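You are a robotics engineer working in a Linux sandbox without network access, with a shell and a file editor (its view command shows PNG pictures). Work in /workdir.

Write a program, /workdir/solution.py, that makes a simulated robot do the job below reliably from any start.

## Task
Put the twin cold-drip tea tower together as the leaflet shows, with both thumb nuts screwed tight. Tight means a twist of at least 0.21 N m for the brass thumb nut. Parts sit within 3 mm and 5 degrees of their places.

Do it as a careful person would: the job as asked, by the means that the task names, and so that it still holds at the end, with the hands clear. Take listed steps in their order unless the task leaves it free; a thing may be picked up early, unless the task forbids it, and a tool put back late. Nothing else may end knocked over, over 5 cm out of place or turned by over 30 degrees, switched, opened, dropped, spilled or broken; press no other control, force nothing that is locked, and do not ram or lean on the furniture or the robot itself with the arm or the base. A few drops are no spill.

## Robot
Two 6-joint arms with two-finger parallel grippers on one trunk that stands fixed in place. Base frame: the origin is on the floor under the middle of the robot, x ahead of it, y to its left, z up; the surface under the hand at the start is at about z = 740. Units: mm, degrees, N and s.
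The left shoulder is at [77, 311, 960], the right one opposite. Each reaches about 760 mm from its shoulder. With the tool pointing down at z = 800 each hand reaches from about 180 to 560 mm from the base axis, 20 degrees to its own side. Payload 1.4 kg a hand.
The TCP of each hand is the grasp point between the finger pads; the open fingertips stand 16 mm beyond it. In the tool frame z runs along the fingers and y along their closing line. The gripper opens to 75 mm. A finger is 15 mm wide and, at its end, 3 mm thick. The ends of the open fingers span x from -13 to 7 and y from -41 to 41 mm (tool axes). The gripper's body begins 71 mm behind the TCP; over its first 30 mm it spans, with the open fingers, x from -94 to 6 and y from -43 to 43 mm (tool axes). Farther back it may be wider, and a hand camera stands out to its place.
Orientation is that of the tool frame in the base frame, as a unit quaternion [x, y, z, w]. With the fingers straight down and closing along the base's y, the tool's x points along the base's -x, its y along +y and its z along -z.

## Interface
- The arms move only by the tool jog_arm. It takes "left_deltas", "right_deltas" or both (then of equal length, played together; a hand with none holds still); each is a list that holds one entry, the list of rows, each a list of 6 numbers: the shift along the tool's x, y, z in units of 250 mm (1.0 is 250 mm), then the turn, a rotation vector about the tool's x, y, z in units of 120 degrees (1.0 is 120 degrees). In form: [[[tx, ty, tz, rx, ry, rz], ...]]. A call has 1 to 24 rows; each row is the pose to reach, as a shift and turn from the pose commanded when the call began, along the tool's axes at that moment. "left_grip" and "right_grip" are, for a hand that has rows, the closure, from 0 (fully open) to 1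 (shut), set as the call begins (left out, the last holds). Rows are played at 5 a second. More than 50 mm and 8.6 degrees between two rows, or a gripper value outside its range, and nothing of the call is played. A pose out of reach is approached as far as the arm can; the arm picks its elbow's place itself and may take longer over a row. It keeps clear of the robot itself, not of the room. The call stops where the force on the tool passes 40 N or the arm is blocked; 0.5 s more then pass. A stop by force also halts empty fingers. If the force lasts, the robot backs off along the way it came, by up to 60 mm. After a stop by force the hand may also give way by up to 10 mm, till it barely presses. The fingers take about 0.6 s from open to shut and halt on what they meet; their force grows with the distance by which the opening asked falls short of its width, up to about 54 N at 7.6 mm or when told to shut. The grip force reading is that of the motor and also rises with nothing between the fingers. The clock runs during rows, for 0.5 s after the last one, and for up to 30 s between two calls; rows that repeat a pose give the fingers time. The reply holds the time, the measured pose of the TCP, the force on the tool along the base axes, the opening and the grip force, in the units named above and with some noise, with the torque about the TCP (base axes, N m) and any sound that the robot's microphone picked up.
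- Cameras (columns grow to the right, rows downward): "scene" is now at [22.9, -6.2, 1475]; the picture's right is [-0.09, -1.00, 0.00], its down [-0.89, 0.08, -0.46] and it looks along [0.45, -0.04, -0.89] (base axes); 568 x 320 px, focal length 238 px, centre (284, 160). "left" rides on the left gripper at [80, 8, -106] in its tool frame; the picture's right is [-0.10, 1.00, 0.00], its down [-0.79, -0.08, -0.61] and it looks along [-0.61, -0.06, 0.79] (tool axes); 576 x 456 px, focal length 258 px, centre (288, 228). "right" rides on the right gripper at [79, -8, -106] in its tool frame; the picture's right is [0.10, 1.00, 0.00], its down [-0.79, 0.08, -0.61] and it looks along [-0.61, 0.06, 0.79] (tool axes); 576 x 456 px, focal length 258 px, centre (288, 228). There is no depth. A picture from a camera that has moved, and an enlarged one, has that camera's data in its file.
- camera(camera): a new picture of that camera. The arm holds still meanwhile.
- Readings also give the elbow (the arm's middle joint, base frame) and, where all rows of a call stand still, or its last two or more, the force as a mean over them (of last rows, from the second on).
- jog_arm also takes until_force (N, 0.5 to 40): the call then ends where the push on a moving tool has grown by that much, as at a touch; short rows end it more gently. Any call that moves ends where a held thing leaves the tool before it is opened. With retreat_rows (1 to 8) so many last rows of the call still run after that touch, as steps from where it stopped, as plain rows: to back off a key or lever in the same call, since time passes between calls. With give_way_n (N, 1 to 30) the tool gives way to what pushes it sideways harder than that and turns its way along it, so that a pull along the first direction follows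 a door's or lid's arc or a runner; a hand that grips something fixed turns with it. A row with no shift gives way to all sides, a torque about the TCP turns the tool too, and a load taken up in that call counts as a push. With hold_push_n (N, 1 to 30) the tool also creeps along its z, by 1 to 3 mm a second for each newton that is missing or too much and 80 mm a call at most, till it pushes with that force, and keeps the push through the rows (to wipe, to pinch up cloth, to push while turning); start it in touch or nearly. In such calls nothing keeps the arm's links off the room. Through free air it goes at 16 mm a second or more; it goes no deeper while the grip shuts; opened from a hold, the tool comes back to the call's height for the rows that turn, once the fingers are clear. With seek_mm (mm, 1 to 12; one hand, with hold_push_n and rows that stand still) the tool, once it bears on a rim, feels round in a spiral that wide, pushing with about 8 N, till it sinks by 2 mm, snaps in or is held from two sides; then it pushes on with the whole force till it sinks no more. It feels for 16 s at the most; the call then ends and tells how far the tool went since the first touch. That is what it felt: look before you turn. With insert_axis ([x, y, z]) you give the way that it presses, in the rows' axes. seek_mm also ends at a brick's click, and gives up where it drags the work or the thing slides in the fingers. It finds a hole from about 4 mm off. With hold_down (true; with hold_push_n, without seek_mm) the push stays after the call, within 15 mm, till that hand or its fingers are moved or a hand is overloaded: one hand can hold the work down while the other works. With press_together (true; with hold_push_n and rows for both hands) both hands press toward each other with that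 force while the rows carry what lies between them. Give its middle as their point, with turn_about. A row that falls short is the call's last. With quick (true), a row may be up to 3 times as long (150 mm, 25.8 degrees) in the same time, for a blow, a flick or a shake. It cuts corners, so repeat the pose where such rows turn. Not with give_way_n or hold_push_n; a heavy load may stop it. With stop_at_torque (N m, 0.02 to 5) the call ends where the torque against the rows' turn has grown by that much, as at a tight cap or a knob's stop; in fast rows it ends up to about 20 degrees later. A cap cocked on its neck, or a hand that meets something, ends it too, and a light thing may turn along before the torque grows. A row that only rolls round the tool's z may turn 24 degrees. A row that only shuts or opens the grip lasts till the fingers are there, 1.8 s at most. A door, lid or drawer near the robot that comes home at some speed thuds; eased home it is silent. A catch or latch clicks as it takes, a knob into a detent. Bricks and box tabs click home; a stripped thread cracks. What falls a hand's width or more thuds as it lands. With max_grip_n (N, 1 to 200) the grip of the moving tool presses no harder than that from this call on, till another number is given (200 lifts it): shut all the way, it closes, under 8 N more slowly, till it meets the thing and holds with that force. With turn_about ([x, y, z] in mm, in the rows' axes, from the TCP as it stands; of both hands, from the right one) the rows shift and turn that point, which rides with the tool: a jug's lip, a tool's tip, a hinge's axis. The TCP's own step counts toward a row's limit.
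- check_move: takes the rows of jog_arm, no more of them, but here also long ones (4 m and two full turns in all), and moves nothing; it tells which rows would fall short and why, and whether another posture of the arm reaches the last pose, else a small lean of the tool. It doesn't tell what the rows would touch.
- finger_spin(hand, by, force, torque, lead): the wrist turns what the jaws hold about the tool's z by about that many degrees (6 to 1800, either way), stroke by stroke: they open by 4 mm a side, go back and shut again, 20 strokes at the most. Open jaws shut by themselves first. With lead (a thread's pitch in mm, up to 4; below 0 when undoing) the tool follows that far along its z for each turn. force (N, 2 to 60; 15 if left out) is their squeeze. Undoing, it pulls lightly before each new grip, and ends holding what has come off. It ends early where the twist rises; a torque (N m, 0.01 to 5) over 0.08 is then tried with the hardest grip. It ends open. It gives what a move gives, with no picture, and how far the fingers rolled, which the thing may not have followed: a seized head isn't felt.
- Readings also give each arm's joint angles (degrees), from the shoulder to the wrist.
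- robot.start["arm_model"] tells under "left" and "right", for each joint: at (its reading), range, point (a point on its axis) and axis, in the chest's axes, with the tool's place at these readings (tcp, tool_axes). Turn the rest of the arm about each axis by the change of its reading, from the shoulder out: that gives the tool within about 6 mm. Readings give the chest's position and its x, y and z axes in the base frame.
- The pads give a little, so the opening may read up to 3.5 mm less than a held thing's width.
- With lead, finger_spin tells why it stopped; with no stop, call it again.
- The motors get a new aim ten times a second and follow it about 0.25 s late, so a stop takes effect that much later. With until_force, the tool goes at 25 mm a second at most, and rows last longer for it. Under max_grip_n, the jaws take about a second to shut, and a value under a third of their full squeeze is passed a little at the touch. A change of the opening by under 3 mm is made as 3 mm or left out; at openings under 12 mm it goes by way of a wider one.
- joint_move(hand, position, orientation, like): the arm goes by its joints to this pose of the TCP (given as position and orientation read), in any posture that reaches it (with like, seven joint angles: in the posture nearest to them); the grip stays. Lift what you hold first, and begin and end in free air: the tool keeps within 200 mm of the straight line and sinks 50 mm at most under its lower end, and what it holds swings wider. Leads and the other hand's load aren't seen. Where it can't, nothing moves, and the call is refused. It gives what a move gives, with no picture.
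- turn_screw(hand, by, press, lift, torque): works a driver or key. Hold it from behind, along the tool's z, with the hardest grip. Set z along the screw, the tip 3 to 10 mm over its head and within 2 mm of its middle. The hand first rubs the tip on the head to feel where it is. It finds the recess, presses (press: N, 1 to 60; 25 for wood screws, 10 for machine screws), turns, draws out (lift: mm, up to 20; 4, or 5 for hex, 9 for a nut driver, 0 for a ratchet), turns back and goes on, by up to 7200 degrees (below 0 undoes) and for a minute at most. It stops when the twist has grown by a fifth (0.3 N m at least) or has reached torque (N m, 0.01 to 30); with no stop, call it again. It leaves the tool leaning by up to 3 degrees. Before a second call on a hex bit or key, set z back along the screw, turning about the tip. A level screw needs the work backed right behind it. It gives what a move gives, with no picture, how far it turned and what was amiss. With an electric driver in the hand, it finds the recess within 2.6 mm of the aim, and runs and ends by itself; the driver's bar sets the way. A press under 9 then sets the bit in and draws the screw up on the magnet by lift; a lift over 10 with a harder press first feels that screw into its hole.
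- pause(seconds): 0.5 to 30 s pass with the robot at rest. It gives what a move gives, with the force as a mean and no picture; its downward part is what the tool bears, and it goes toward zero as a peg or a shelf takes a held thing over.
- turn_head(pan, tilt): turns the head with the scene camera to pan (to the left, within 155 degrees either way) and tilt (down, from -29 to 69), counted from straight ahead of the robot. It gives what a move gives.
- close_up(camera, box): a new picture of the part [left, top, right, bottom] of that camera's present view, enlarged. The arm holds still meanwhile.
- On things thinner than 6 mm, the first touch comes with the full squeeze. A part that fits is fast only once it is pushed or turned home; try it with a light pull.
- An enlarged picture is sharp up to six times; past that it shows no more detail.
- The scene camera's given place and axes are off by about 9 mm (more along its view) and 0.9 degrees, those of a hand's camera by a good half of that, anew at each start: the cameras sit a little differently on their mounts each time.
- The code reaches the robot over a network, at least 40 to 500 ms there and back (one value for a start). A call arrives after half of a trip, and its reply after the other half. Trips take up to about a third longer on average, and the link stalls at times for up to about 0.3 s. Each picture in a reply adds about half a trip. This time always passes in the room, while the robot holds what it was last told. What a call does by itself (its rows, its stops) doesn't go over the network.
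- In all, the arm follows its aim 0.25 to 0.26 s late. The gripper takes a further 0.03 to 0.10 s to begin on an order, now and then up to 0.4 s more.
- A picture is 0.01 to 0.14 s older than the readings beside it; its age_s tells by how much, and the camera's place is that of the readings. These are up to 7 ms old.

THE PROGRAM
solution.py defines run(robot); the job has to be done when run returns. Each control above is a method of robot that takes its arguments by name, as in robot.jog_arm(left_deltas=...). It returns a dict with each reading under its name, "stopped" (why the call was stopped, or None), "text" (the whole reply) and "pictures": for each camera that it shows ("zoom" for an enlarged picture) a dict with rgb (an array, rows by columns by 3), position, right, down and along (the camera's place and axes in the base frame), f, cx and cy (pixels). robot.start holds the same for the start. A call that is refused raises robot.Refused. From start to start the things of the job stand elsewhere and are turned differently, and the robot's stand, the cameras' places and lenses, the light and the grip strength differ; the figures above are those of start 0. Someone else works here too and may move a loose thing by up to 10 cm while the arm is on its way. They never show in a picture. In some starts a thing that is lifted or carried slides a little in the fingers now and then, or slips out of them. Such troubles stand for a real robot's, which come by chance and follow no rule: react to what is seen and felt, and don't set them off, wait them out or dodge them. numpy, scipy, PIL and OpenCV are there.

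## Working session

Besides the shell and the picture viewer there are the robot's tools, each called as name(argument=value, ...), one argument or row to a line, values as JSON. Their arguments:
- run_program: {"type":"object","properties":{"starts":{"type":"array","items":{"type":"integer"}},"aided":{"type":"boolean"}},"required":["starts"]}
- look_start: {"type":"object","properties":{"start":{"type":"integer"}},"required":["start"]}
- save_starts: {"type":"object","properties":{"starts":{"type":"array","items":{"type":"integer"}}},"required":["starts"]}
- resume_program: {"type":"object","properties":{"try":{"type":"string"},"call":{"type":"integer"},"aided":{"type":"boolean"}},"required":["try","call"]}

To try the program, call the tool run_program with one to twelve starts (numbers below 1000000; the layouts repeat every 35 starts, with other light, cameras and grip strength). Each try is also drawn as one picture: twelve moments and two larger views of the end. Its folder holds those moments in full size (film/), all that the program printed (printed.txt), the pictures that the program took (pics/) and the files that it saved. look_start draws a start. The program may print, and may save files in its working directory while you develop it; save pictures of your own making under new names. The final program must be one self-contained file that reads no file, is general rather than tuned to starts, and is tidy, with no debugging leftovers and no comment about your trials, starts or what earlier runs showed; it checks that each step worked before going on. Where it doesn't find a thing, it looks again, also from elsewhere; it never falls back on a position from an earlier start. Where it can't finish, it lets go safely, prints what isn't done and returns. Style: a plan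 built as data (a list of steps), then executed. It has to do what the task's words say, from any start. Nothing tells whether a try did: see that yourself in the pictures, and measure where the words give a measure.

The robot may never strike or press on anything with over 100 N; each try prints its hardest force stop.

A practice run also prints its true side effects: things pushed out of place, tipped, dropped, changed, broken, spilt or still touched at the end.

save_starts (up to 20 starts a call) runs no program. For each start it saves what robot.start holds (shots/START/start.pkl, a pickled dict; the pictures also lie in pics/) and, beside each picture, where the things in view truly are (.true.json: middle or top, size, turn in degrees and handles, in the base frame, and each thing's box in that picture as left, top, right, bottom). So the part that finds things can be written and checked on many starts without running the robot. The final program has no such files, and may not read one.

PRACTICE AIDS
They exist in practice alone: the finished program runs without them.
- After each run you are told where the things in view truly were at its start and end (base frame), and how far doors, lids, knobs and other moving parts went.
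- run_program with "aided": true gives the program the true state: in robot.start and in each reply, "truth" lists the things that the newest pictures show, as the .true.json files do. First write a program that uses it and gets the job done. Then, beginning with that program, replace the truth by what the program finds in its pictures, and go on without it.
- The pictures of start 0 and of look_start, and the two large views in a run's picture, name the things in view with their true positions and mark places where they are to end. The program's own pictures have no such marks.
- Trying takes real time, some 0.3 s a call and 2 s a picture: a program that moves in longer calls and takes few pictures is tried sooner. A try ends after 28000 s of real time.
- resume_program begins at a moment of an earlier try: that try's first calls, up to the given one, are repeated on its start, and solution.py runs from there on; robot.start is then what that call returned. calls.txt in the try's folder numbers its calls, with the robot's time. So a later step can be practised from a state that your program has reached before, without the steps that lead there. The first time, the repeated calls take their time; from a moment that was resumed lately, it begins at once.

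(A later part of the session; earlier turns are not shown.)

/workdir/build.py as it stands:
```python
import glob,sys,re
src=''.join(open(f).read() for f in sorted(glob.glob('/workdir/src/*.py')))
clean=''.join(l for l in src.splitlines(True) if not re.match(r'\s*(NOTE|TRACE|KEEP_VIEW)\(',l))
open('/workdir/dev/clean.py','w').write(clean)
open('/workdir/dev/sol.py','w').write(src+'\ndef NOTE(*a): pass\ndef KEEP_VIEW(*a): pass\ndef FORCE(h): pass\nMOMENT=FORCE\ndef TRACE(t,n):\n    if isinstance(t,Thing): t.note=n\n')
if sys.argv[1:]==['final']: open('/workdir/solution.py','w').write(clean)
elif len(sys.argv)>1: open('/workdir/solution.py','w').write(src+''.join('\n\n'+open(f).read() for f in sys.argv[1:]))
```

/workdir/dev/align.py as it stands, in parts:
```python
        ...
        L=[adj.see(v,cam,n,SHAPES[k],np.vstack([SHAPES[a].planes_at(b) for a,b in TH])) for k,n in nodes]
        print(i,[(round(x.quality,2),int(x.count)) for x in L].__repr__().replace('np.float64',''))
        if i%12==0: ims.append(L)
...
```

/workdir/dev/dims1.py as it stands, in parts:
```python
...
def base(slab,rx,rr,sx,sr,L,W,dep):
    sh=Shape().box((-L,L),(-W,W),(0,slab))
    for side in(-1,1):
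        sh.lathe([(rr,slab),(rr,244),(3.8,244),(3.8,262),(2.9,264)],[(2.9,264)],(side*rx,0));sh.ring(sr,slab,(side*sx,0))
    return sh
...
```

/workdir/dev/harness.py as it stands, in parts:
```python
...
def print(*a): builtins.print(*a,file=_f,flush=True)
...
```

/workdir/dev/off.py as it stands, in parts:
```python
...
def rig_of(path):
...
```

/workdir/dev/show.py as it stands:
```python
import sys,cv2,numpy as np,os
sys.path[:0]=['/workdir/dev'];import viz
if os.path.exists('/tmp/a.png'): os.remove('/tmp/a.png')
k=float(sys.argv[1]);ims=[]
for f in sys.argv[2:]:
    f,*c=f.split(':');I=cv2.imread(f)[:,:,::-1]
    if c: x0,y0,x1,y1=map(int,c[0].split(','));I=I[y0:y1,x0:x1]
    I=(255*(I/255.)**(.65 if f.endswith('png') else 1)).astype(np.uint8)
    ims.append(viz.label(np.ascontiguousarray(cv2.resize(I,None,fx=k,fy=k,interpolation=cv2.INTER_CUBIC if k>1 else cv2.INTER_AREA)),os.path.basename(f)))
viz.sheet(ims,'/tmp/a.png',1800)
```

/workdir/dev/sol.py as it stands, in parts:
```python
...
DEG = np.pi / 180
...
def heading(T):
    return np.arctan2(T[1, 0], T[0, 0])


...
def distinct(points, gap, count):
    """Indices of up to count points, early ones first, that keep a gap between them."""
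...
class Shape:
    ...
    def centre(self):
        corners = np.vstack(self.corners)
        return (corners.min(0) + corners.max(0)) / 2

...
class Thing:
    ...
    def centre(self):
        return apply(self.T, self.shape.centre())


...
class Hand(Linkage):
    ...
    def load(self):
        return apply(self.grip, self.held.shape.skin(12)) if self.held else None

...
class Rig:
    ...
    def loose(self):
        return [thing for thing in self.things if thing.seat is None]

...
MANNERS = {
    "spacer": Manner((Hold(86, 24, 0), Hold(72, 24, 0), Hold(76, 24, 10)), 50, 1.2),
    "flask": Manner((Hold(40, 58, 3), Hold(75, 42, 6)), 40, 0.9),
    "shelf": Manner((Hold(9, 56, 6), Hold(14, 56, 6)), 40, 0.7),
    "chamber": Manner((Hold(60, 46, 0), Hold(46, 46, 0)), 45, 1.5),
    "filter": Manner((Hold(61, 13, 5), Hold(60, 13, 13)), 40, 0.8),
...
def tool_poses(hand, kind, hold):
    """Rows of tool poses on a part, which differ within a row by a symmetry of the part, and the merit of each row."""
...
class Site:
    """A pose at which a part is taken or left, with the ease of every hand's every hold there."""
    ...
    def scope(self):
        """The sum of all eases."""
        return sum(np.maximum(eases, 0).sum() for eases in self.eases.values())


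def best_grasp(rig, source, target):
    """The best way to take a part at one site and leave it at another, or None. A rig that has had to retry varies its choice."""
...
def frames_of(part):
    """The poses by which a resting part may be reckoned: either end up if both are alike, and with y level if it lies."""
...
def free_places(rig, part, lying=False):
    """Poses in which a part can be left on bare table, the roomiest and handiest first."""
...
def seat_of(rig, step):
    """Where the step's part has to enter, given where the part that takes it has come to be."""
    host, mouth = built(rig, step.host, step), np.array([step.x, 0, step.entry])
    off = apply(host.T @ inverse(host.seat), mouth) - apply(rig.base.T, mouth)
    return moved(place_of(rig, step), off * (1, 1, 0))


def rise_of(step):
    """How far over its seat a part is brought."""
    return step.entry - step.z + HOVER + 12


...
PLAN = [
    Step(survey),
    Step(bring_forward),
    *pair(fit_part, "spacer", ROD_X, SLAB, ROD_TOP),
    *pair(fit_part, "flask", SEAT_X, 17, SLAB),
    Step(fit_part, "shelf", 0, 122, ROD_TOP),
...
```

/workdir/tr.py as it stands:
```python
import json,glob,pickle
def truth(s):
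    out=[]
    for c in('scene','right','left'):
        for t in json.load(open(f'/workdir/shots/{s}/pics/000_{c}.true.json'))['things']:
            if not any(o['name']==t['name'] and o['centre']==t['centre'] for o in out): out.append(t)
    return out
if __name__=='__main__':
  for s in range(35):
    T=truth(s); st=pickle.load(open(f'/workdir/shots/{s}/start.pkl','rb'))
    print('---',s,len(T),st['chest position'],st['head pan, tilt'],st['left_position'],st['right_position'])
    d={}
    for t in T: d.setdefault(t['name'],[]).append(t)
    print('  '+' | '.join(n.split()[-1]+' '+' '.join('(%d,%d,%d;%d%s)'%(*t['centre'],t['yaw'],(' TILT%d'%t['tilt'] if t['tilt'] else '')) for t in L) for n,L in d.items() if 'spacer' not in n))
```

```bash
cd /workdir; export OPENBLAS_NUM_THREADS=1; python3 build.py; python3 dev/t_sight.py runs/030_start168 434 442 | sed 's/np.float64//g'; ls runs/030_start141/ck_*; cat > dev/t_why.py <<'E'
# which obstacle limits the seat / the parts at a checkpoint
from off import *
rig=rig_of(sys.argv[1]);step=PLAN[pickle.load(open(sys.argv[1],'rb'))['extra']['step']];print(step,rig.base.T[:2,3],heading(rig.base.T)/DEG)
parts=[t for t in rig.loose() if t.kind==step.kind];seat=seat_of(rig,step)
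def best(site): return {k[0].name[0]+str(k[1].height):round(float(v.max()),1) for k,v in site.eases.items()}
for name,mk in [('seat',lambda r:Site(r,parts[0],seat,rise_of(step),False))]+[(str(p.centre()),lambda r,p=p:Site(r,p,frames_of(p)[0],MANNERS[p.kind].lift)) for p in parts]:
    s=mk(rig);print(name,best(s),round(s.scope()))
    for t in sorted(rig.things,key=lambda t:np.linalg.norm((t.centre()-s.T[:3,3])[:2]))[:14]:
        r=copy.copy(rig);r.things=[o for o in rig.things if o is not t];s2=mk(r)
        if s2.scope()>s.scope()*1.2+1: print('   without',t.kind,t.centre(),best(s2),round(s2.scope()))
E
python3 dev/t_why.py $(ls runs/030_start141/ck_* | tail -1); python3 dev/t_why.py $(ls runs/030_start145/ck_* | tail -1)
```

```text
434 (0, 1) [ -2.49  -1.59 144.88  -0.67  -1.21  -0.85] [(0.94), (0.93), (0.82), (0.89)]
434 (0,) [ -2.65  -2.48 145.63  -0.44  -0.85  -0.48] [(0.94), (0.77)]
434 (1,) [ -2.55  -1.41 144.87  -0.58  -1.22  -0.78] [(0.94), (0.89)]
442 (0, 1) [ -4.34  -1.06 161.66   0.76   1.71   0.18] [(0.97), (0.72), (0.77)]
442 (0,) [ -4.41  -1.08 162.31   0.78   1.76   0.19] [(0.97), (0.73)]
442 (1,) [ -0.41  -0.05 131.78   0.15  -9.38  -0.19] [(0.93), (0.77)]
runs/030_start141/ck_0062.pkl
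runs/030_start141/ck_0081.pkl
runs/030_start141/ck_0124.pkl
runs/030_start141/ck_0170.pkl
runs/030_start141/ck_0204.pkl
runs/030_start141/ck_0235.pkl
fit part: shelf at 0 mm along, 122 mm up [479.9  49.8] -105.37015935398134
seat {'l9': -101.0, 'l14': -13.6, 'r9': 12.0, 'r14': 12.0} 79
   without base [479.9  49.8 872. ] {'l9': -101.0, 'l14': -13.6, 'r9': 12.0, 'r14': 12.0} 742
[ 179.9 -117.5  752.4] {'l9': -0.3, 'l14': -2.2, 'r9': -0.0, 'r14': -0.0} 0
[308.7 336.4 756.6] {'l9': -0.0, 'l14': 9.0, 'r9': -0.6, 'r14': 8.4} 1956
fit part: chamber at 45 mm along, 114 mm up [393.6  21.5] 91.919573823029
seat {'l60': 12.0, 'l46': 12.0, 'r60': 12.0, 'r46': 12.0} 1450
   without base [393.6  21.5 872. ] {'l60': 12.0, 'l46': 12.0, 'r60': 12.0, 'r46': 12.0} 3526
   without chamber [394.8 -23.3 890.4] {'l60': 12.0, 'l46': 12.0, 'r60': 12.0, 'r46': 12.0} 1803
[ 361.8 -410.5  763. ] {'l60': 0.0, 'l46': 0.0, 'r60': 0.0, 'r46': 0.0} 0
   without lid [ 334.  -462.7  749.5] {'l60': 0.0, 'l46': 0.0, 'r60': 12.0, 'r46': 12.0} 261
```

```bash
cd /workdir; export OPENBLAS_NUM_THREADS=1; cat > dev/t_x.py <<'E'
from off import *
rig=rig_of(sys.argv[1]);step=PLAN[pickle.load(open(sys.argv[1],'rb'))['extra']['step']]
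parts=[t for t in rig.loose() if t.kind==step.kind];seat=seat_of(rig,step);p=parts[1]
def pitch(T): return round(np.degrees(np.arctan2(np.hypot(*T[:2,2]),-T[2,2])))
goal=Site(rig,p,seat,rise_of(step),False);site=Site(rig,p,frames_of(p)[0],40)
for (h,hold),e in goal.eases.items():
    rows=tool_poses(h,'shelf',hold)[0]
    for r in np.flatnonzero(e.max(1)>0): print(h.name,hold.height,rows[r,0,:3,3],pitch(rows[r,0]),e[r],site.eases[h,hold][r])
pl=free_places(rig,p);print(len(pl),np.unique(pl[:,:2,3].round(-1)//50*50,axis=0).tolist())
axes = pl[:, :3, 0] * pl[:, :1, 0]
for T in pl[distinct(np.c_[pl[:, :3, 3], 350 * axes], 110, 45)]:
    halt=Site(rig,p,T,40,True,[site,goal]);a,b=best_grasp(rig,site,halt),best_grasp(rig,halt,goal)
    print(T[:2,3],round(heading(T)/DEG),a and (a.hand.name,round(a.ease,1)),b and round(b.ease,1),end=' | ')
for t in rig.loose(): print(t.kind,t.centre()[:2],end=' ')
E
python3 dev/t_x.py runs/030_start141/ck_0235.pkl; grep -A30 'STEP 6' runs/030_start141/out.txt | grep -E 'grasp (l|r)|put down|^fit' | cut -c1-150; ls runs/030_start141/v/*map.jpg
```

```text
right 9 [-125.7    0.    12.7] 52 [-101.     6.4] [ -20.6 -101. ]
right 9 [-126.     0.    12.4] 56 [-101.     9.5] [ -13.9 -101. ]
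right 9 [-126.2    0.    12. ] 60 [-101.   12.] [ -12.4 -101. ]
right 9 [-126.4    0.    11.6] 64 [-101.   12.] [ -18.1 -101. ]
right 14 [-125.7    0.    17.7] 52 [-101.     3.8] [ -25.4 -101. ]
right 14 [-126.     0.    17.4] 56 [-101.   11.] [ -15.4 -101. ]
right 14 [-126.2    0.    17. ] 60 [-101.   12.] [ -12.4 -101. ]
right 14 [-126.4    0.    16.6] 64 [-101.   12.] [ -13.1 -101. ]
23 [[400.0, -450.0], [400.0, -400.0], [400.0, -350.0], [400.0, -300.0], [450.0, -500.0], [500.0, -500.0]]
[ 445. -300.] 90 ('right', np.float64(0.9)) None | [ 395. -400.] 135 ('right', np.float64(6.3)) None | [ 445. -450.] 120 ('right', np.float64(7.1)) None | [ 420. -450.] 90 ('right', np.float64(6.7)) None | leaflet [780.5 103.1] caddy [540.8 359.3] spacer [547.7 453.9] spacer [524.6 398.5] nut [603.1 430.8] nut [580.  375.4] needle [557. 320.] needle [534.  264.6] rack [ 527.6 -263.4] shelf [ 179.9 -117.5] shelf [308.7 336.4] tank [326.1  50.6] tank [398.5 172.4] chamber [ 636.7 -335.5] chamber [ 597.4 -457.2] lid [ 301.9 -240.4] lid [ 318.8 -435. ] filter [ 376.6 -259.9] filter [ 390.1 -141.4]   #235 grasp right 13.44 7.07 [308.68 336.46 750.55] [14 56 6] 52.00 [-4.73 0 17.69] [445 -450 740]
  #255 put down [-2.5 -3.03 3.19 -0.26 0.83 0.19]
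  #258 grasp right 19.77 8.98 [448.87 -450.65 740] [14 56 6] 0.00 [0 -0 20] [395 -400 740]
  #274 put down [-1.61 0.32 2.94 -0.5 0.24 -0.27]
  #277 grasp right 19.80 8.98 [395.91 -401.36 740] [14 56 6] 0.00 [0 -0 20] [445 -450 740]
  #291 put down [-0.13 1.04 3.11 0.06 0.35 0.04]
runs/030_start141/v/0062_map.jpg
runs/030_start141/v/0338_map.jpg
runs/030_start141/v/0344_map.jpg
runs/030_start141/v/0350_map.jpg
runs/030_start141/v/0356_map.jpg
runs/030_start141/v/0362_map.jpg
runs/030_start141/v/0368_map.jpg
runs/030_start141/v/0374_map.jpg
```

```bash
cd /workdir; python3 dev/show.py 0.9 runs/030_start141/v/0338_map.jpg
```

```text
(no output)
```

View /tmp/a.png

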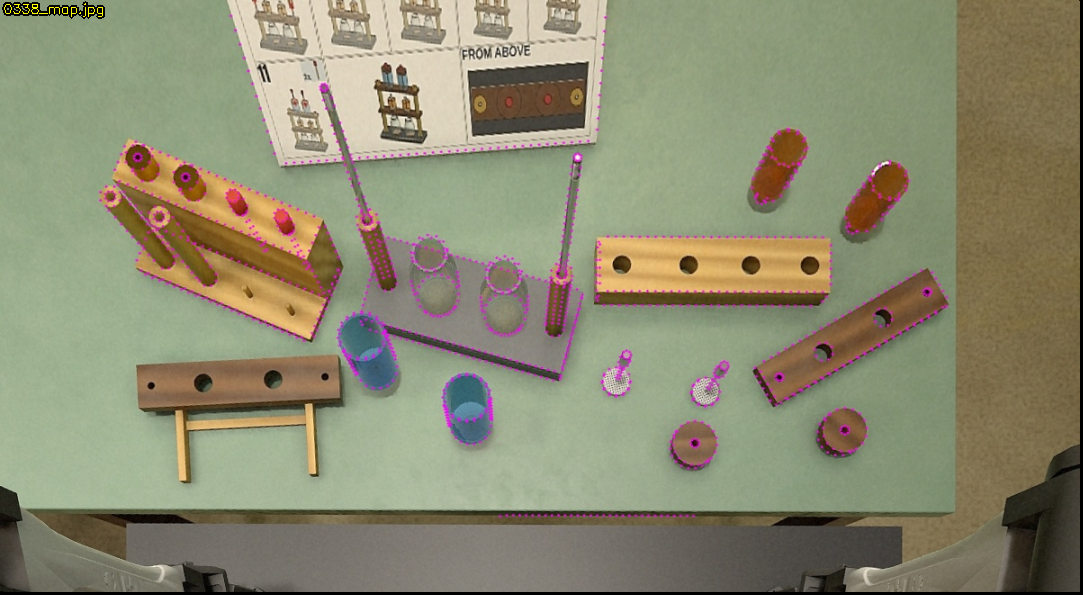

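```bash
cd /workdir; grep -hE '(found|lead) shelf' runs/030_start141/out.txt | head; grep shelf runs/030_start141/truth.txt | head -3; echo; grep -hE 'found shelf' runs/0{29,30,32}*/out.txt | awk '{print $NF, $0}' | sort -n | head -24 | cut -c1-100; echo;  grep -hE 'lead shelf' runs/0{29,30,32}*/out.txt | awk '{print $NF, $0}' | sort -rn | head -8| cut -c1-100; cat dev/t_survey.py
```

```text
  #62 found shelf [179.89 -117.46 752.38] 0.75 [0.97 0.96 41] 1.92
  #62 found shelf [308.72 336.41 756.55] 0.61 [0.86 0.97 174] 1.81
#0 walnut shelf [298.0, 341.0, 758.0] -87.0 0
#0 walnut shelf [369.0, 356.0, 758.0] -87.0 0
#156 walnut shelf [298.0, 341.0, 758.0] -87.0 0

1.35   #483 found shelf [330.16 395.37 746.52] 0.95 [0.71 0.54 116] 1.35
1.60   #65 found shelf [530.56 403.59 747.62] 0.58 [0.86 0.74 157] 1.60
1.68   #67 found shelf [540.69 404.11 746.84] 0.44 [0.93 0.75 151] 1.68
1.71   #67 found shelf [540.08 405.74 747.04] 0.44 [0.93 0.77 151] 1.71
1.71   #69 found shelf [223.2 85.06 752.73] 1.08 [0.91 0.8 105] 1.71
1.73   #63 found shelf [215.22 83.6 753.09] 0.95 [0.92 0.8 98] 1.73
1.74   #69 found shelf [223.19 85.79 752.02] 0.66 [0.94 0.8 96] 1.74
1.75   #68 found shelf [326.89 420.21 755.13] 0.53 [0.8 1.08 165] 1.75
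1.76   #67 found shelf [326.14 418.3 756.58] 0.33 [0.81 1.08 168] 1.76
1.76   #69 found shelf [227.56 269.72 756.95] 1.84 [0.81 1.04 132] 1.76
1.76   #69 found shelf [303.84 209.44 758.05] 0.40 [0.81 1.07 185] 1.76
1.76   #70 found shelf [234.93 341.59 755.09] 0.66 [0.81 1.02 150] 1.76
1.76   #70 found shelf [264.53 184.41 758.08] 0.79 [0.81 1.1 185] 1.76
1.76   #71 found shelf [228.41 286.67 757.08] 1.48 [0.81 1.04 135] 1.76
1.77   #62 found shelf [208.53 152 759.27] 1.78 [0.91 0.86 89] 1.77
1.78   #61 found shelf [404.56 211.84 758.31] 0.30 [0.87 0.9 174] 1.78
1.78   #64 found shelf [295.61 313.03 756.19] 1.23 [0.83 1.07 179] 1.78
1.78   #67 found shelf [329.58 259.66 756.41] 0.64 [0.83 1.12 179] 1.78
1.80   #67 found shelf [238.85 267.57 758.03] 1.23 [0.85 1.14 168] 1.80
1.80   #68 found shelf [311.46 213.76 758.72] 0.68 [0.85 1.11 182] 1.80
1.80   #69 found shelf [213.72 211.51 758.32] 0.99 [0.92 0.88 94] 1.80
1.81   #62 found shelf [308.72 336.41 756.55] 0.61 [0.86 0.97 174] 1.81
1.81   #64 found shelf [384.18 330.51 756.22] 0.32 [0.86 0.96 168] 1.81
1.81   #69 found shelf [312.76 214.24 757.45] 0.39 [0.86 1.1 182] 1.81

1.17   #477 lead shelf [142.69 -363.88 747.68] 11.30 [0.64 0.56 116] 1.17
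1.08   #67 lead shelf [269.58 326.97 749.85] 1.32 [0.55 0.53 179] 1.08
1.06   #477 lead shelf [145.09 -434.63 758.43] 11.28 [0.63 0.48 148] 1.06
0.97   #477 lead shelf [145.43 -434.65 759.89] 10.89 [0.6 0.48 152] 0.97
0.96   #477 lead shelf [142.26 -551.37 744.92] 10.54 [0.6 0.48 140] 0.96
0.94   #63 lead shelf [813.29 -229 754.1] 0.69 [0.98 0.16 23] 0.94
0.89   #477 lead shelf [144.29 -599.1 748.1] 11.03 [0.62 0.35 106] 0.89
0.88   #473 lead shelf [464.92 92.98 773.74] 5.14 [0.57 0.48 170] 0.88
from off import *
import re
from tr import truth
for run in sorted(sys.argv[1:]):
    s=int(run.split('start')[1]);txt=open(run+'/out.txt').read();cks=sorted(glob.glob(run+'/ck_*'))
    if not cks: print(run,txt[-300:]);continue
    rig=rig_of(cks[0]);T=truth(s%35);tb=[t for t in T if 'base' in t['name']][0]
    bad=[]
    for t in T:
        k=t['name'].split()[-1];d=min([np.linalg.norm(np.array(t['centre'])-u.centre()) for u in rig.things if u.kind==k]+[999])
        if d>14: bad.append((k,int(d)))
    weak=[l.strip() for l in txt.splitlines() if re.search(r' (lead|found) ',l) and (m:=re.search(r'\[(\S+) (\S+) \d+\]$',l)) and float(m[1])+min(.9,float(m[2]))<1.33]
    print(s,s%35,lacking(rig),bad,'searches',txt.count('searching'),re.findall(r'CK done 0 (.*)',txt),[l for l in txt.splitlines() if l.startswith('survey')])
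    for w in weak: print('      ',w)
```

```bash
cd /workdir && ls src dev && wc -l src/* && cat src/80_skills.py
```

```text
dev:
__pycache__
align.py
brief.sh
ck17.pkl
clean.py
data.py
dims.py
dims1.py
dims2.py
dims3.py
e1.py
e2.py
e3.py
e4.py
e5.py
e6.py
ed.py
final.py
fit1.py
fit2.py
fit3.py
fit4.py
fric.py
g1.py
harness.py
kin.py
lag.py
maps.py
mont.py
off.py
par.sh
r6.py
rect.py
resume.txt
rig0.py
sfm.py
show.py
sol.py
stat_lower.py
stiff.py
t_find.py
t_lock.py
t_map.py
t_plan.py
t_sight.py
t_stroke.py
t_survey.py
t_vp.py
t_why.py
t_x.py
undef.py
viz.py
x1.py
x2.py
x3.py
x4.py
x5.py
x6.py
x7.py
x8.py
x9.py

src:
10_geometry.py
20_shapes.py
30_fitting.py
40_arm.py
50_rig.py
60_survey.py
65_calibration.py
70_grasps.py
80_skills.py
90_plan.py
   107 src/10_geometry.py
   217 src/20_shapes.py
   269 src/30_fitting.py
   111 src/40_arm.py
   399 src/50_rig.py
   227 src/60_survey.py
   200 src/65_calibration.py
   239 src/70_grasps.py
   397 src/80_skills.py
   108 src/90_plan.py
  2274 total


# ---------------------------------------------------------------------------- taking and leaving parts

LIGHT_GRIP, FULL_GRIP = 12, 200


def confirm(rig, hand, part):
    """Measures a resting part from close by, and forgets it if it is not there."""
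    points = part.centre() + 1.25 * (part.corners() - part.centre())
    fit, sightings = locate(rig, [rig.look(eye, points, 20 if eye else 8) for eye in (hand, None)], part, (3, 12),
                            either_way=not standing(part.T) and part.kind not in REVERSIBLE)
    TRACE(fit, "confirm")
    if not fit or not sightings[0].used:
        forget(rig, part)
        rig.refuted.append((part.kind, part.centre()))
        raise Trouble(f"the {part.kind} is not where it was")
    fit.polish()
    NOTE("confirmed", twist_of(inverse(part.T) @ fit.pose(fit.anchor(part))))
    fit.commit()


def squared(grip, kind):
    """A grip as the flat fingers leave it: the part's axis lies midway between them."""
    axis = grip[:3, 2] * (1, 0, 1)
    turn = turn_onto(grip[:3, 1], np.array([0, np.sign(grip[1, 1]), 0])) if kind == "shelf" else turn_onto(grip[:3, 2], axis)
    grip = pose(turn) @ grip
    return moved(grip, (0, -grip[1, 3], 0))


def approach(rig, hand, part, T, back, opening):
    """Goes near a resting part, measures it, and comes from behind to a tool pose that is given in the part's frame."""
    believed = part.T
    rig.travel(rig.other(hand), PARKED)
    rig.travel(hand, hand.angles_for(moved(believed @ T, STANDOFF * back + 4 * UP)), opening)
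    confirm(rig, hand, part)
    if np.linalg.norm(part.T[:3, 3] - believed[:3, 3]) > 10 or angle_between(part.T[:3, 2], believed[:3, 2]) > 15 * DEG:
        raise Trouble(f"the {part.kind} has moved")
    rig.glide(hand, moved(part.T @ T, 35 * back + 3 * UP), 15)
    rig.settle(hand, moved(part.T @ T, 22 * back + 2 * UP), back, 1.3)
    rig.glide(hand, part.T @ T, 5)
    NOTE("at grasp", twist_of(inverse(part.T @ T) @ hand.tool()))


def draw_out(rig, part):
    """Draws a shelf that lies too close to the robot's deck out into the open."""
    if part.kind != "shelf" or part.centre()[0] > 270:
        raise Trouble(f"no hand can take the {part.kind} to its place")
    hand, T, back, pull = plan_drag(rig, part)
    approach(rig, hand, part, inverse(part.T) @ T, back, 0)
    hand.bias = np.zeros(6)
    rig.glide(hand, moved(hand.wanted(), pull), 4)
    part.T = moved(part.T, pull - 11 * unit(pull))
    rig.glide(hand, moved(hand.wanted(), 25 * UP - 4 * unit(pull)), 6)
    back_off(rig, hand)
    confirm(rig, hand, part)


def take(rig, part, grasp):
    """Goes to a part, measures it, and shuts the fingers on it."""
    hand, opening, part.T = grasp.hand, opening_for(grasp.hold), grasp.source
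    NOTE("grasp", hand.name, grasp.merit, grasp.ease, part.T[:3, 3], grasp.hold, float(np.degrees(np.arctan2(np.hypot(*grasp.pick[:2, 2]), -grasp.pick[2, 2]))), grasp.pick[:3, 3], grasp.target[:3, 3])
    approach(rig, hand, part, grasp.pick, grasp.back, opening)
    rig.set_opening(hand, 0, max_grip_n=FULL_GRIP)
    NOTE("shut", twist_of(inverse(part.T @ grasp.pick) @ hand.tool()), hand.width)
    if not grasp.hold.width - 5 < hand.width < grasp.hold.width + 5:
        rig.set_opening(hand, opening)
        rig.glide(hand, moved(part.T @ grasp.pick, STANDOFF * grasp.back + 4 * UP))
        forget(rig, part)
        rig.refuted.append((part.kind, part.centre()))
        raise Trouble(f"the fingers missed the {part.kind}")
    part.T = part.T @ grasp.pick @ inverse(grasp.place)
    hand.held, hand.grip, hand.bias = part, squared(inverse(hand.tool()) @ part.T, part.kind), hand.aim - hand.q
    hand.origin = None if in_caddy(caddy_of(rig), part) else part.T


def raise_hand(rig, hand, height):
    rig.glide(hand, moved(hand.wanted(), height * UP), 8)


def check_grip(rig, hand, nearby=np.zeros((0, 3))):
    """Looks at the held part and at points around it. Gives the fit that tells how it lies in the fingers, and the views."""
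    views = [rig.look(eye, np.vstack([hand.held.corners(), nearby]), 14 if eye else 8) for eye in (hand, None)]
    fit, _ = locate(rig, views, hand.held, (2, 7, 16))
    if not fit:
        KEEP_VIEW(rig, views[0], "lost")
        raise Trouble(f"the {hand.held.kind} cannot be made out between the fingers")
    return fit, views


def back_off(rig, hand, without=None):
    """Draws the free hand back the way that has most room."""
    obstacles = [thing for thing in rig.things if thing is not without]
    eases, ways = ease_of_leaving(rig, hand, hand.tool()[None], hand.width, obstacles)
    hand.bias = np.zeros(6)
    rig.glide(hand, moved(hand.tool(), (STANDOFF if eases[0] > -3 else 30) * ways[0] + 4 * UP), 9)


def let_go(rig, hand):
    """Takes the strain off a part that rests, opens the fingers and draws the hand back."""
    part, hand.held = hand.held, None
    rig.play(hand, np.array([hand.q, hand.q]))
    rig.set_opening(hand, min(FULL_WIDTH, hand.width + 14))
    back_off(rig, hand, part)


def put_down(rig, hand, T):
    """Carries the held part to a pose on the table and leaves it there."""
    part = hand.held
    rig.travel(hand, hand.angles_for(moved(T, 35 * UP) @ inverse(hand.grip)))
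    check_grip(rig, hand)[0].commit()
    rig.settle(hand, moved(T, 9 * UP) @ inverse(hand.grip), UP, 1.5, apply(hand.grip, key_points(part.kind)))
    rig.glide(hand, moved(T, -4 * UP) @ inverse(hand.grip), 2)
    part.T = pose(T[:3, :3], (*part.T[:2, 3], T[2, 3]))
    NOTE("put down", twist_of(inverse(T) @ hand.tool() @ hand.grip))
    let_go(rig, hand)


def set_aside(rig, hand):
    """Puts the held part down wherever its grip allows, upright if it can be, or else back where it was."""
    part = hand.held
    rig.lost.add(part.kind)
    obstacles, sides = [thing for thing in rig.things if thing is not part], spin(2, np.arange(0, 360, 15) * DEG)
    for lying in [False] * (part.kind != "needle") + [True] * (part.kind != "shelf"):
        places = (free_places(rig, part, lying)[:600:3, None] @ (sides[::12] if part.kind == "shelf" else sides)).reshape(-1, 4, 4)
        places = places[np.abs((places @ inverse(hand.grip))[:, 2, 1]) < 0.15]
        places = places[np.sort(rig.random.permutation(len(places))[:1200])]
        eases = ease_of_visit(rig, hand, places @ inverse(hand.grip), 40, hand.width, hand.width + 14, obstacles)[0]
        if len(places) and eases.max() > 0:
            return put_down(rig, hand, places[np.minimum(eases, 8).argmax()])
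    if hand.origin is None:
        raise Trouble(f"there is no place to put the {part.kind} down")
    put_down(rig, hand, hand.origin)


# ---------------------------------------------------------------------------- seating parts

def place_of(rig, step):
    return rig.base.T @ shift(step.x, 0, step.z)


def built(rig, kind, step):
    """The part of a kind on the tower that is nearest to a step's place."""
    return min((t for t in rig.tower() if t.kind == kind), key=lambda t: np.linalg.norm(t.seat[:3, 3] - (step.x, 0, step.z)))


def seat_of(rig, step):
    """Where the step's part has to enter, given where the part that takes it has come to be."""
    host, mouth = built(rig, step.host, step), np.array([step.x, 0, step.entry])
    off = apply(host.T @ inverse(host.seat), mouth) - apply(rig.base.T, mouth)
    return moved(place_of(rig, step), off * (1, 1, 0))


def rise_of(step):
    """How far over its seat a part is brought."""
    return step.entry - step.z + HOVER + 12


def key_points(kind):
    """The points of a part that have to be in line as it enters."""
    if kind == "shelf":
        return np.array([(-ROD_X, 0, 0), (ROD_X, 0, 0), (0, 60, 0)])
    return np.array([(0, 0, 0), (0, 0, 50)])


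def offsets(part, seat):
    """How far to the side of a seat a part is, and how far above it its highest entering point."""
    points = apply(inverse(seat) @ part.T, key_points(part.kind)[:2 if part.kind == "shelf" else 1])
    return np.hypot(np.abs(points[:, 0]) - ROD_X * (part.kind == "shelf"), points[:, 1]).max(), points[:, 2].max()


def entered(part, seat, step):
    aside, height = offsets(part, seat)
    return aside < 7 and height < step.entry - step.z - 2.5


def sight(rig, hand, step):
    """Measures the held part against the tower. Gives the step from true poses to the arm's own reckoning."""
    part, host = hand.held, built(rig, step.host, step)
    mouth = np.array([step.x, 0, min(step.entry - 20, part.T[2, 3] - TABLE)])
    fit, views = check_grip(rig, hand, apply(rig.base.T, around(mouth, 45)))
    tower = [fit.spot_tower(view, {host} - {rig.base}, least=0.4) for view in views]
    for view in views * (host is not rig.base):
        fit.spot(view, host, least=0.4)
    fit.polish()
    TRACE(fit, "sight")
    if not any(s.used for s in tower) and max(s.count for s in tower) > 150:
        raise Trouble("the tower is not where it was")
    NOTE("doubt", [fit.doubt(fit.place(part, views[0]), p, fit.anchor(host)) for p in key_points(part.kind)], "grip change", twist_of(fit.pose(fit.anchor(part)) @ inverse(hand.grip)))
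    fit.commit()
    return hand.tool() @ inverse(fit.pose(fit.tool(hand, views[0])))


def line_up(rig, hand, step):
    """Brings the held part to hover right over its seat, and gives that seat in the arm's own reckoning."""
    points, play = key_points(step.kind), MANNERS[step.kind].play
    seat = sight(rig, hand, step) @ seat_of(rig, step)
    for _ in range(3):
        hover = moved(seat, (step.entry - step.z + HOVER) * UP)
        rig.settle(hand, hover @ inverse(hand.grip), UP, 0.8 * play, apply(hand.grip, points))
        seat = sight(rig, hand, step) @ seat_of(rig, step)
        aside, height = offsets(hand.held, seat)
        NOTE("hover", aside, height - (step.entry - step.z), twist_of(inverse(seat) @ hand.held.T))
        if aside < 1.3 * play and angle_between(hand.held.T[:3, 2], UP) < 2.5 * DEG:
            break
    return seat


def rub(rig, hand, T, radius, force=2.5):
    """Presses down at a pose and circles about it, wider and then narrower again."""
    rows = np.arange(24)
    reach = radius * np.interp(rows, (3, 9, 16, 20), (0, 1, 1, 0))
    q = hand.angles_for(moved(T, np.c_[reach * np.cos(rows), reach * np.sin(rows), 0 * rows]))
    rig.play(hand, q + hand.bias + hand.strain(q, -force * UP) * np.interp(rows, (-1, 3, 19, 22), (0, 1, 1, 0))[:, None])


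def lower(rig, hand, seat, goal, enough, pace):
    """Lowers the held part toward a height over its seat, rubbing it about where it hangs. True once it is low enough."""
    rig.glide(hand, moved(seat, goal * UP) @ inverse(hand.grip), pace)
    for radius in (2.5, 4.5, 0):
        aside, height = offsets(hand.held, seat)
        NOTE("lower", goal, enough, "height", height, twist_of(inverse(seat) @ hand.held.T), FORCE(hand))
        if height < enough or not radius:
            return height < enough and aside < 9
        rub(rig, hand, moved(seat, max(goal, height - 6) * UP) @ inverse(hand.grip), radius)


def enter(rig, hand, step):
    """Lines the held part up and gets its lower end into or onto what takes it. Gives the arm's reckoning there."""
    depth = step.entry - step.z
    for _ in range(5):
        lower(rig, hand, line_up(rig, hand, step), max(depth - 7, 0), depth - 2.5, 2)
        reckoning = sight(rig, hand, step)
        seat = reckoning @ seat_of(rig, step)
        NOTE("entered?", offsets(hand.held, seat), depth)
        if entered(hand.held, seat, step):
            return reckoning
        rig.glide(hand, moved(seat, (depth + HOVER + 6) * UP) @ inverse(hand.grip), 5)
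    raise Trouble(f"the {step.kind} does not enter")


def bring_home(rig, hand, step, reckoning):
    """Carries the entered part down to its seat, and pushes it toward the middle of its place."""
    for _ in range(4):
        place = reckoning @ place_of(rig, step)
        aside, height = offsets(hand.held, place)
        NOTE("home?", aside, height)
        if height > 2.5:
            for goal in [*np.arange(height - 15, 8, -50), 0]:
                if not lower(rig, hand, place, goal, goal + 9 if goal else 3.5, 6 if goal else 4):
                    break
        elif aside > 1.8 and step.kind != "nut":
            goal = hand.angles_for(moved(hand.tool(), (place[:3, 3] - hand.held.T[:3, 3]) * (1, 1, 0)))
            rig.play(hand, np.array([goal + share * LAG * np.tanh((goal - hand.q) / (0.1 * DEG)) for share in (0, 0.4, 0.7, 0.7)]))
        else:
            return
        reckoning = sight(rig, hand, step)
        if not entered(hand.held, reckoning @ seat_of(rig, step), step) and step.entry - step.z > 8:
            raise Trouble(f"the {step.kind} has come out again")


def check_seat(rig, views, part, step):
    """Whether a part sits in its place, by the views and if need be by another look. If so, it now belongs to the tower."""
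    for look in range(3):
        if look or len(views) < 2:
            views = views + look_closely(rig, part.corners()[::5], 60 + np.ptp(part.corners()[:, :2], axis=0).max() / 4, 0)
        part.seat = shift(step.x, 0, step.z)
        fit, _ = locate(rig, views, part, (3, 10), True)
        TRACE(fit, "seated")
        if fit:
            fit.polish()
            fit.commit()
            aside, height = offsets(part, place_of(rig, step))
            NOTE("seated", aside, height, twist_of(inverse(place_of(rig, step)) @ part.T))
            if aside < 3.6 and height < (5 if part.kind == "nut" else 2.5) and angle_between(part.T[:3, 2], UP) < 3.5 * DEG:
                part.seat = part.seat @ spin(2, heading(part.T) - heading(rig.base.T))
                return True
        part.seat = None
    if not fit:
        forget(rig, part)
    return False


def surroundings(part):
    return np.vstack([part.corners(), around(part.T[:3, 3], 45)])


def fit_part(rig, step):
    """Fetches a part of the step's kind and seats it. One that is already at the seat comes first."""
    parts = [thing for thing in rig.loose() if thing.kind == step.kind]
    for part in parts:
        off = apply(inverse(place_of(rig, step)), part.centre())
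        if np.hypot(*off[:2]) < 30 and off[2] > 0:
            if check_seat(rig, [rig.look(None, surroundings(part))], part, step):
                return
            parts = [part] * (part in rig.things)
    if not parts:
        raise Trouble(f"no {step.kind} is to be found")
    for _ in range(5):
        seat = seat_of(rig, step)
        option = plan_transfer(rig, parts, seat, rise_of(step))
        if not option:
            draw_out(rig, max(parts, key=lambda thing: thing.centre()[0]))
            continue
        part, grasp, hand, parts = option.part, option.grasp, option.grasp.hand, [option.part]
        take(rig, part, grasp)
        if entered(part, seat, step):
            reckoning = sight(rig, hand, step)
            break
        raise_hand(rig, hand, MANNERS[step.kind].lift)
        if grasp.target is seat:
            if not follow_tower(rig, rig.look(None, tower_corners(rig), 30)):
                raise Trouble("the tower is not where it was")
            rig.travel(hand, hand.angles_for(moved(seat_of(rig, step), rise_of(step) * UP) @ inverse(hand.grip)))
            reckoning = enter(rig, hand, step)
            break
        put_down(rig, hand, grasp.target)
    else:
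        raise Trouble(f"the {step.kind} cannot be held so that it goes into place")
    bring_home(rig, hand, step, reckoning)
    let_go(rig, hand)
    part.T = seat_of(rig, step)
    if not check_seat(rig, [rig.look(eye, surroundings(part)) for eye in (hand, None)], part, step):
        raise Trouble(f"the {step.kind} is not seated")


# ---------------------------------------------------------------------------- screwing the nuts

THREAD, NUT_OPENING = 1.25, 48.0
TIGHT = 0.3           # N m; the 0.21 that is asked for, and a margin for the arm's reckoning


def gauge(rig, hand, nut):
    """The nut's height over its seat, and the step from true poses to the arm's own reckoning."""
    view = rig.look(hand, surroundings(nut))
    fit, _ = locate(rig, [view], nut, (3, 12), True)
    TRACE(fit, "gauge")
    if not fit:
        raise Trouble("the nut is not to be seen on its rod")
    fit.polish()
    fit.commit()
    return offsets(nut, rig.base.T @ nut.seat)[1], hand.tool() @ inverse(fit.pose(fit.tool(hand, view)))


def stroke(rig, hand, tools, height, press=0.0, **options):
    """Grips the nut, turns it through the tool poses, lets go and comes back. True if the twist stopped the turn."""
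    turned, rows = np.array([twist_of(T @ inverse(tools[0]))[5] for T in tools]), np.arange(len(tools))
    q = hand.angles_for(moved(tools, np.outer(np.maximum(height + THREAD * turned / (2 * np.pi), 0), UP)))
    pressing, stop = hand.strain(q, -press * UP) * np.clip(np.minimum(rows, rows[::-1]) / 2, 0, 1)[:, None], None
    try:
        rig.play(hand, np.vstack([q[[0] * 4], q + pressing]), 0, **options)
    except Blocked as blocked:
        stop = blocked
    NOTE("stroke", str(stop), MOMENT(hand), FORCE(hand), hand.width, float(np.degrees(twist_of(hand.tool() @ inverse(tools[0]))[5])))
    gripped, back = 25 < hand.width < 33, q[np.abs(q - hand.q).max(1).argmin()::-max(1, int(ROW_TURN / abs(turned[1])))]
    if stop:
        rig.set_opening(hand, NUT_OPENING)
    rig.play(hand, np.vstack([[hand.aim] * 3, back, q[:1]]), NUT_OPENING)
    if not gripped:
        raise Trouble("the fingers missed the nut")
    if stop and "stop_at_torque" not in options:
        raise stop
    return "torque" in str(stop)


def screw_tight(rig, step):
    """Runs a nut down its rod with a light grip, then twists it with the full grip till it resists twice in a row."""
    nut = built(rig, "nut", step)
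    nut.seat = shift(step.x, 0, step.z)
    hand, tools, way = plan_stroke(rig, nut, NUT_OPENING)
    NOTE("stroke plan", hand.name, STROKE_STEP * (len(tools) - 1), float(np.degrees(np.arccos(-tools[0][2, 2]))))
    rig.travel(rig.other(hand), PARKED)
    rig.travel(hand, hand.angles_for(moved(tools[0], STANDOFF * way + 10 * UP)), NUT_OPENING)
    height, reckoning = gauge(rig, hand, nut)
    rig.glide(hand, reckoning @ moved(tools[0], height * UP), 6)
    fall, idle = THREAD * STROKE_STEP * (len(tools) - 1) / 360, 0
    for _ in range(40):
        before, (height, reckoning) = height, gauge(rig, hand, nut)
        idle = idle + 1 if before - height < 0.5 * fall else 0
        NOTE("nut height", height, idle)
        if idle > 5:
            raise Trouble("the nut does not go down its thread")
        last = height < 1 or height < 2 and idle > 1
        for count in range(int((max(height, 0) + 0.3) / fall) + 1 if last else int(np.clip((height - 0.6) / fall, 1, 3))):
            stroke(rig, hand, reckoning @ tools, height - count * fall, min(idle, 3.0) + 0.5 * bool(idle), max_grip_n=LIGHT_GRIP)
        if last:
            break
    stops = []
    slow = rig.base.T @ nut.seat @ spin(2, -np.arange(20) * 1.25 * DEG) @ inverse(rig.base.T @ nut.seat) @ tools[0]
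    while stops[-2:] != [True, True] and len(stops) < 14:
        rig.set_opening(hand, 0, max_grip_n=FULL_GRIP)
        stops.append(stroke(rig, hand, reckoning @ slow, 0, stop_at_torque=TIGHT))
    height, _ = gauge(rig, hand, nut)
    NOTE("nut end", height, str(stops))
    back_off(rig, hand, nut)
    if stops[-2:] != [True, True] or height > 1.5:
        raise Trouble("the nut is not tight")
```

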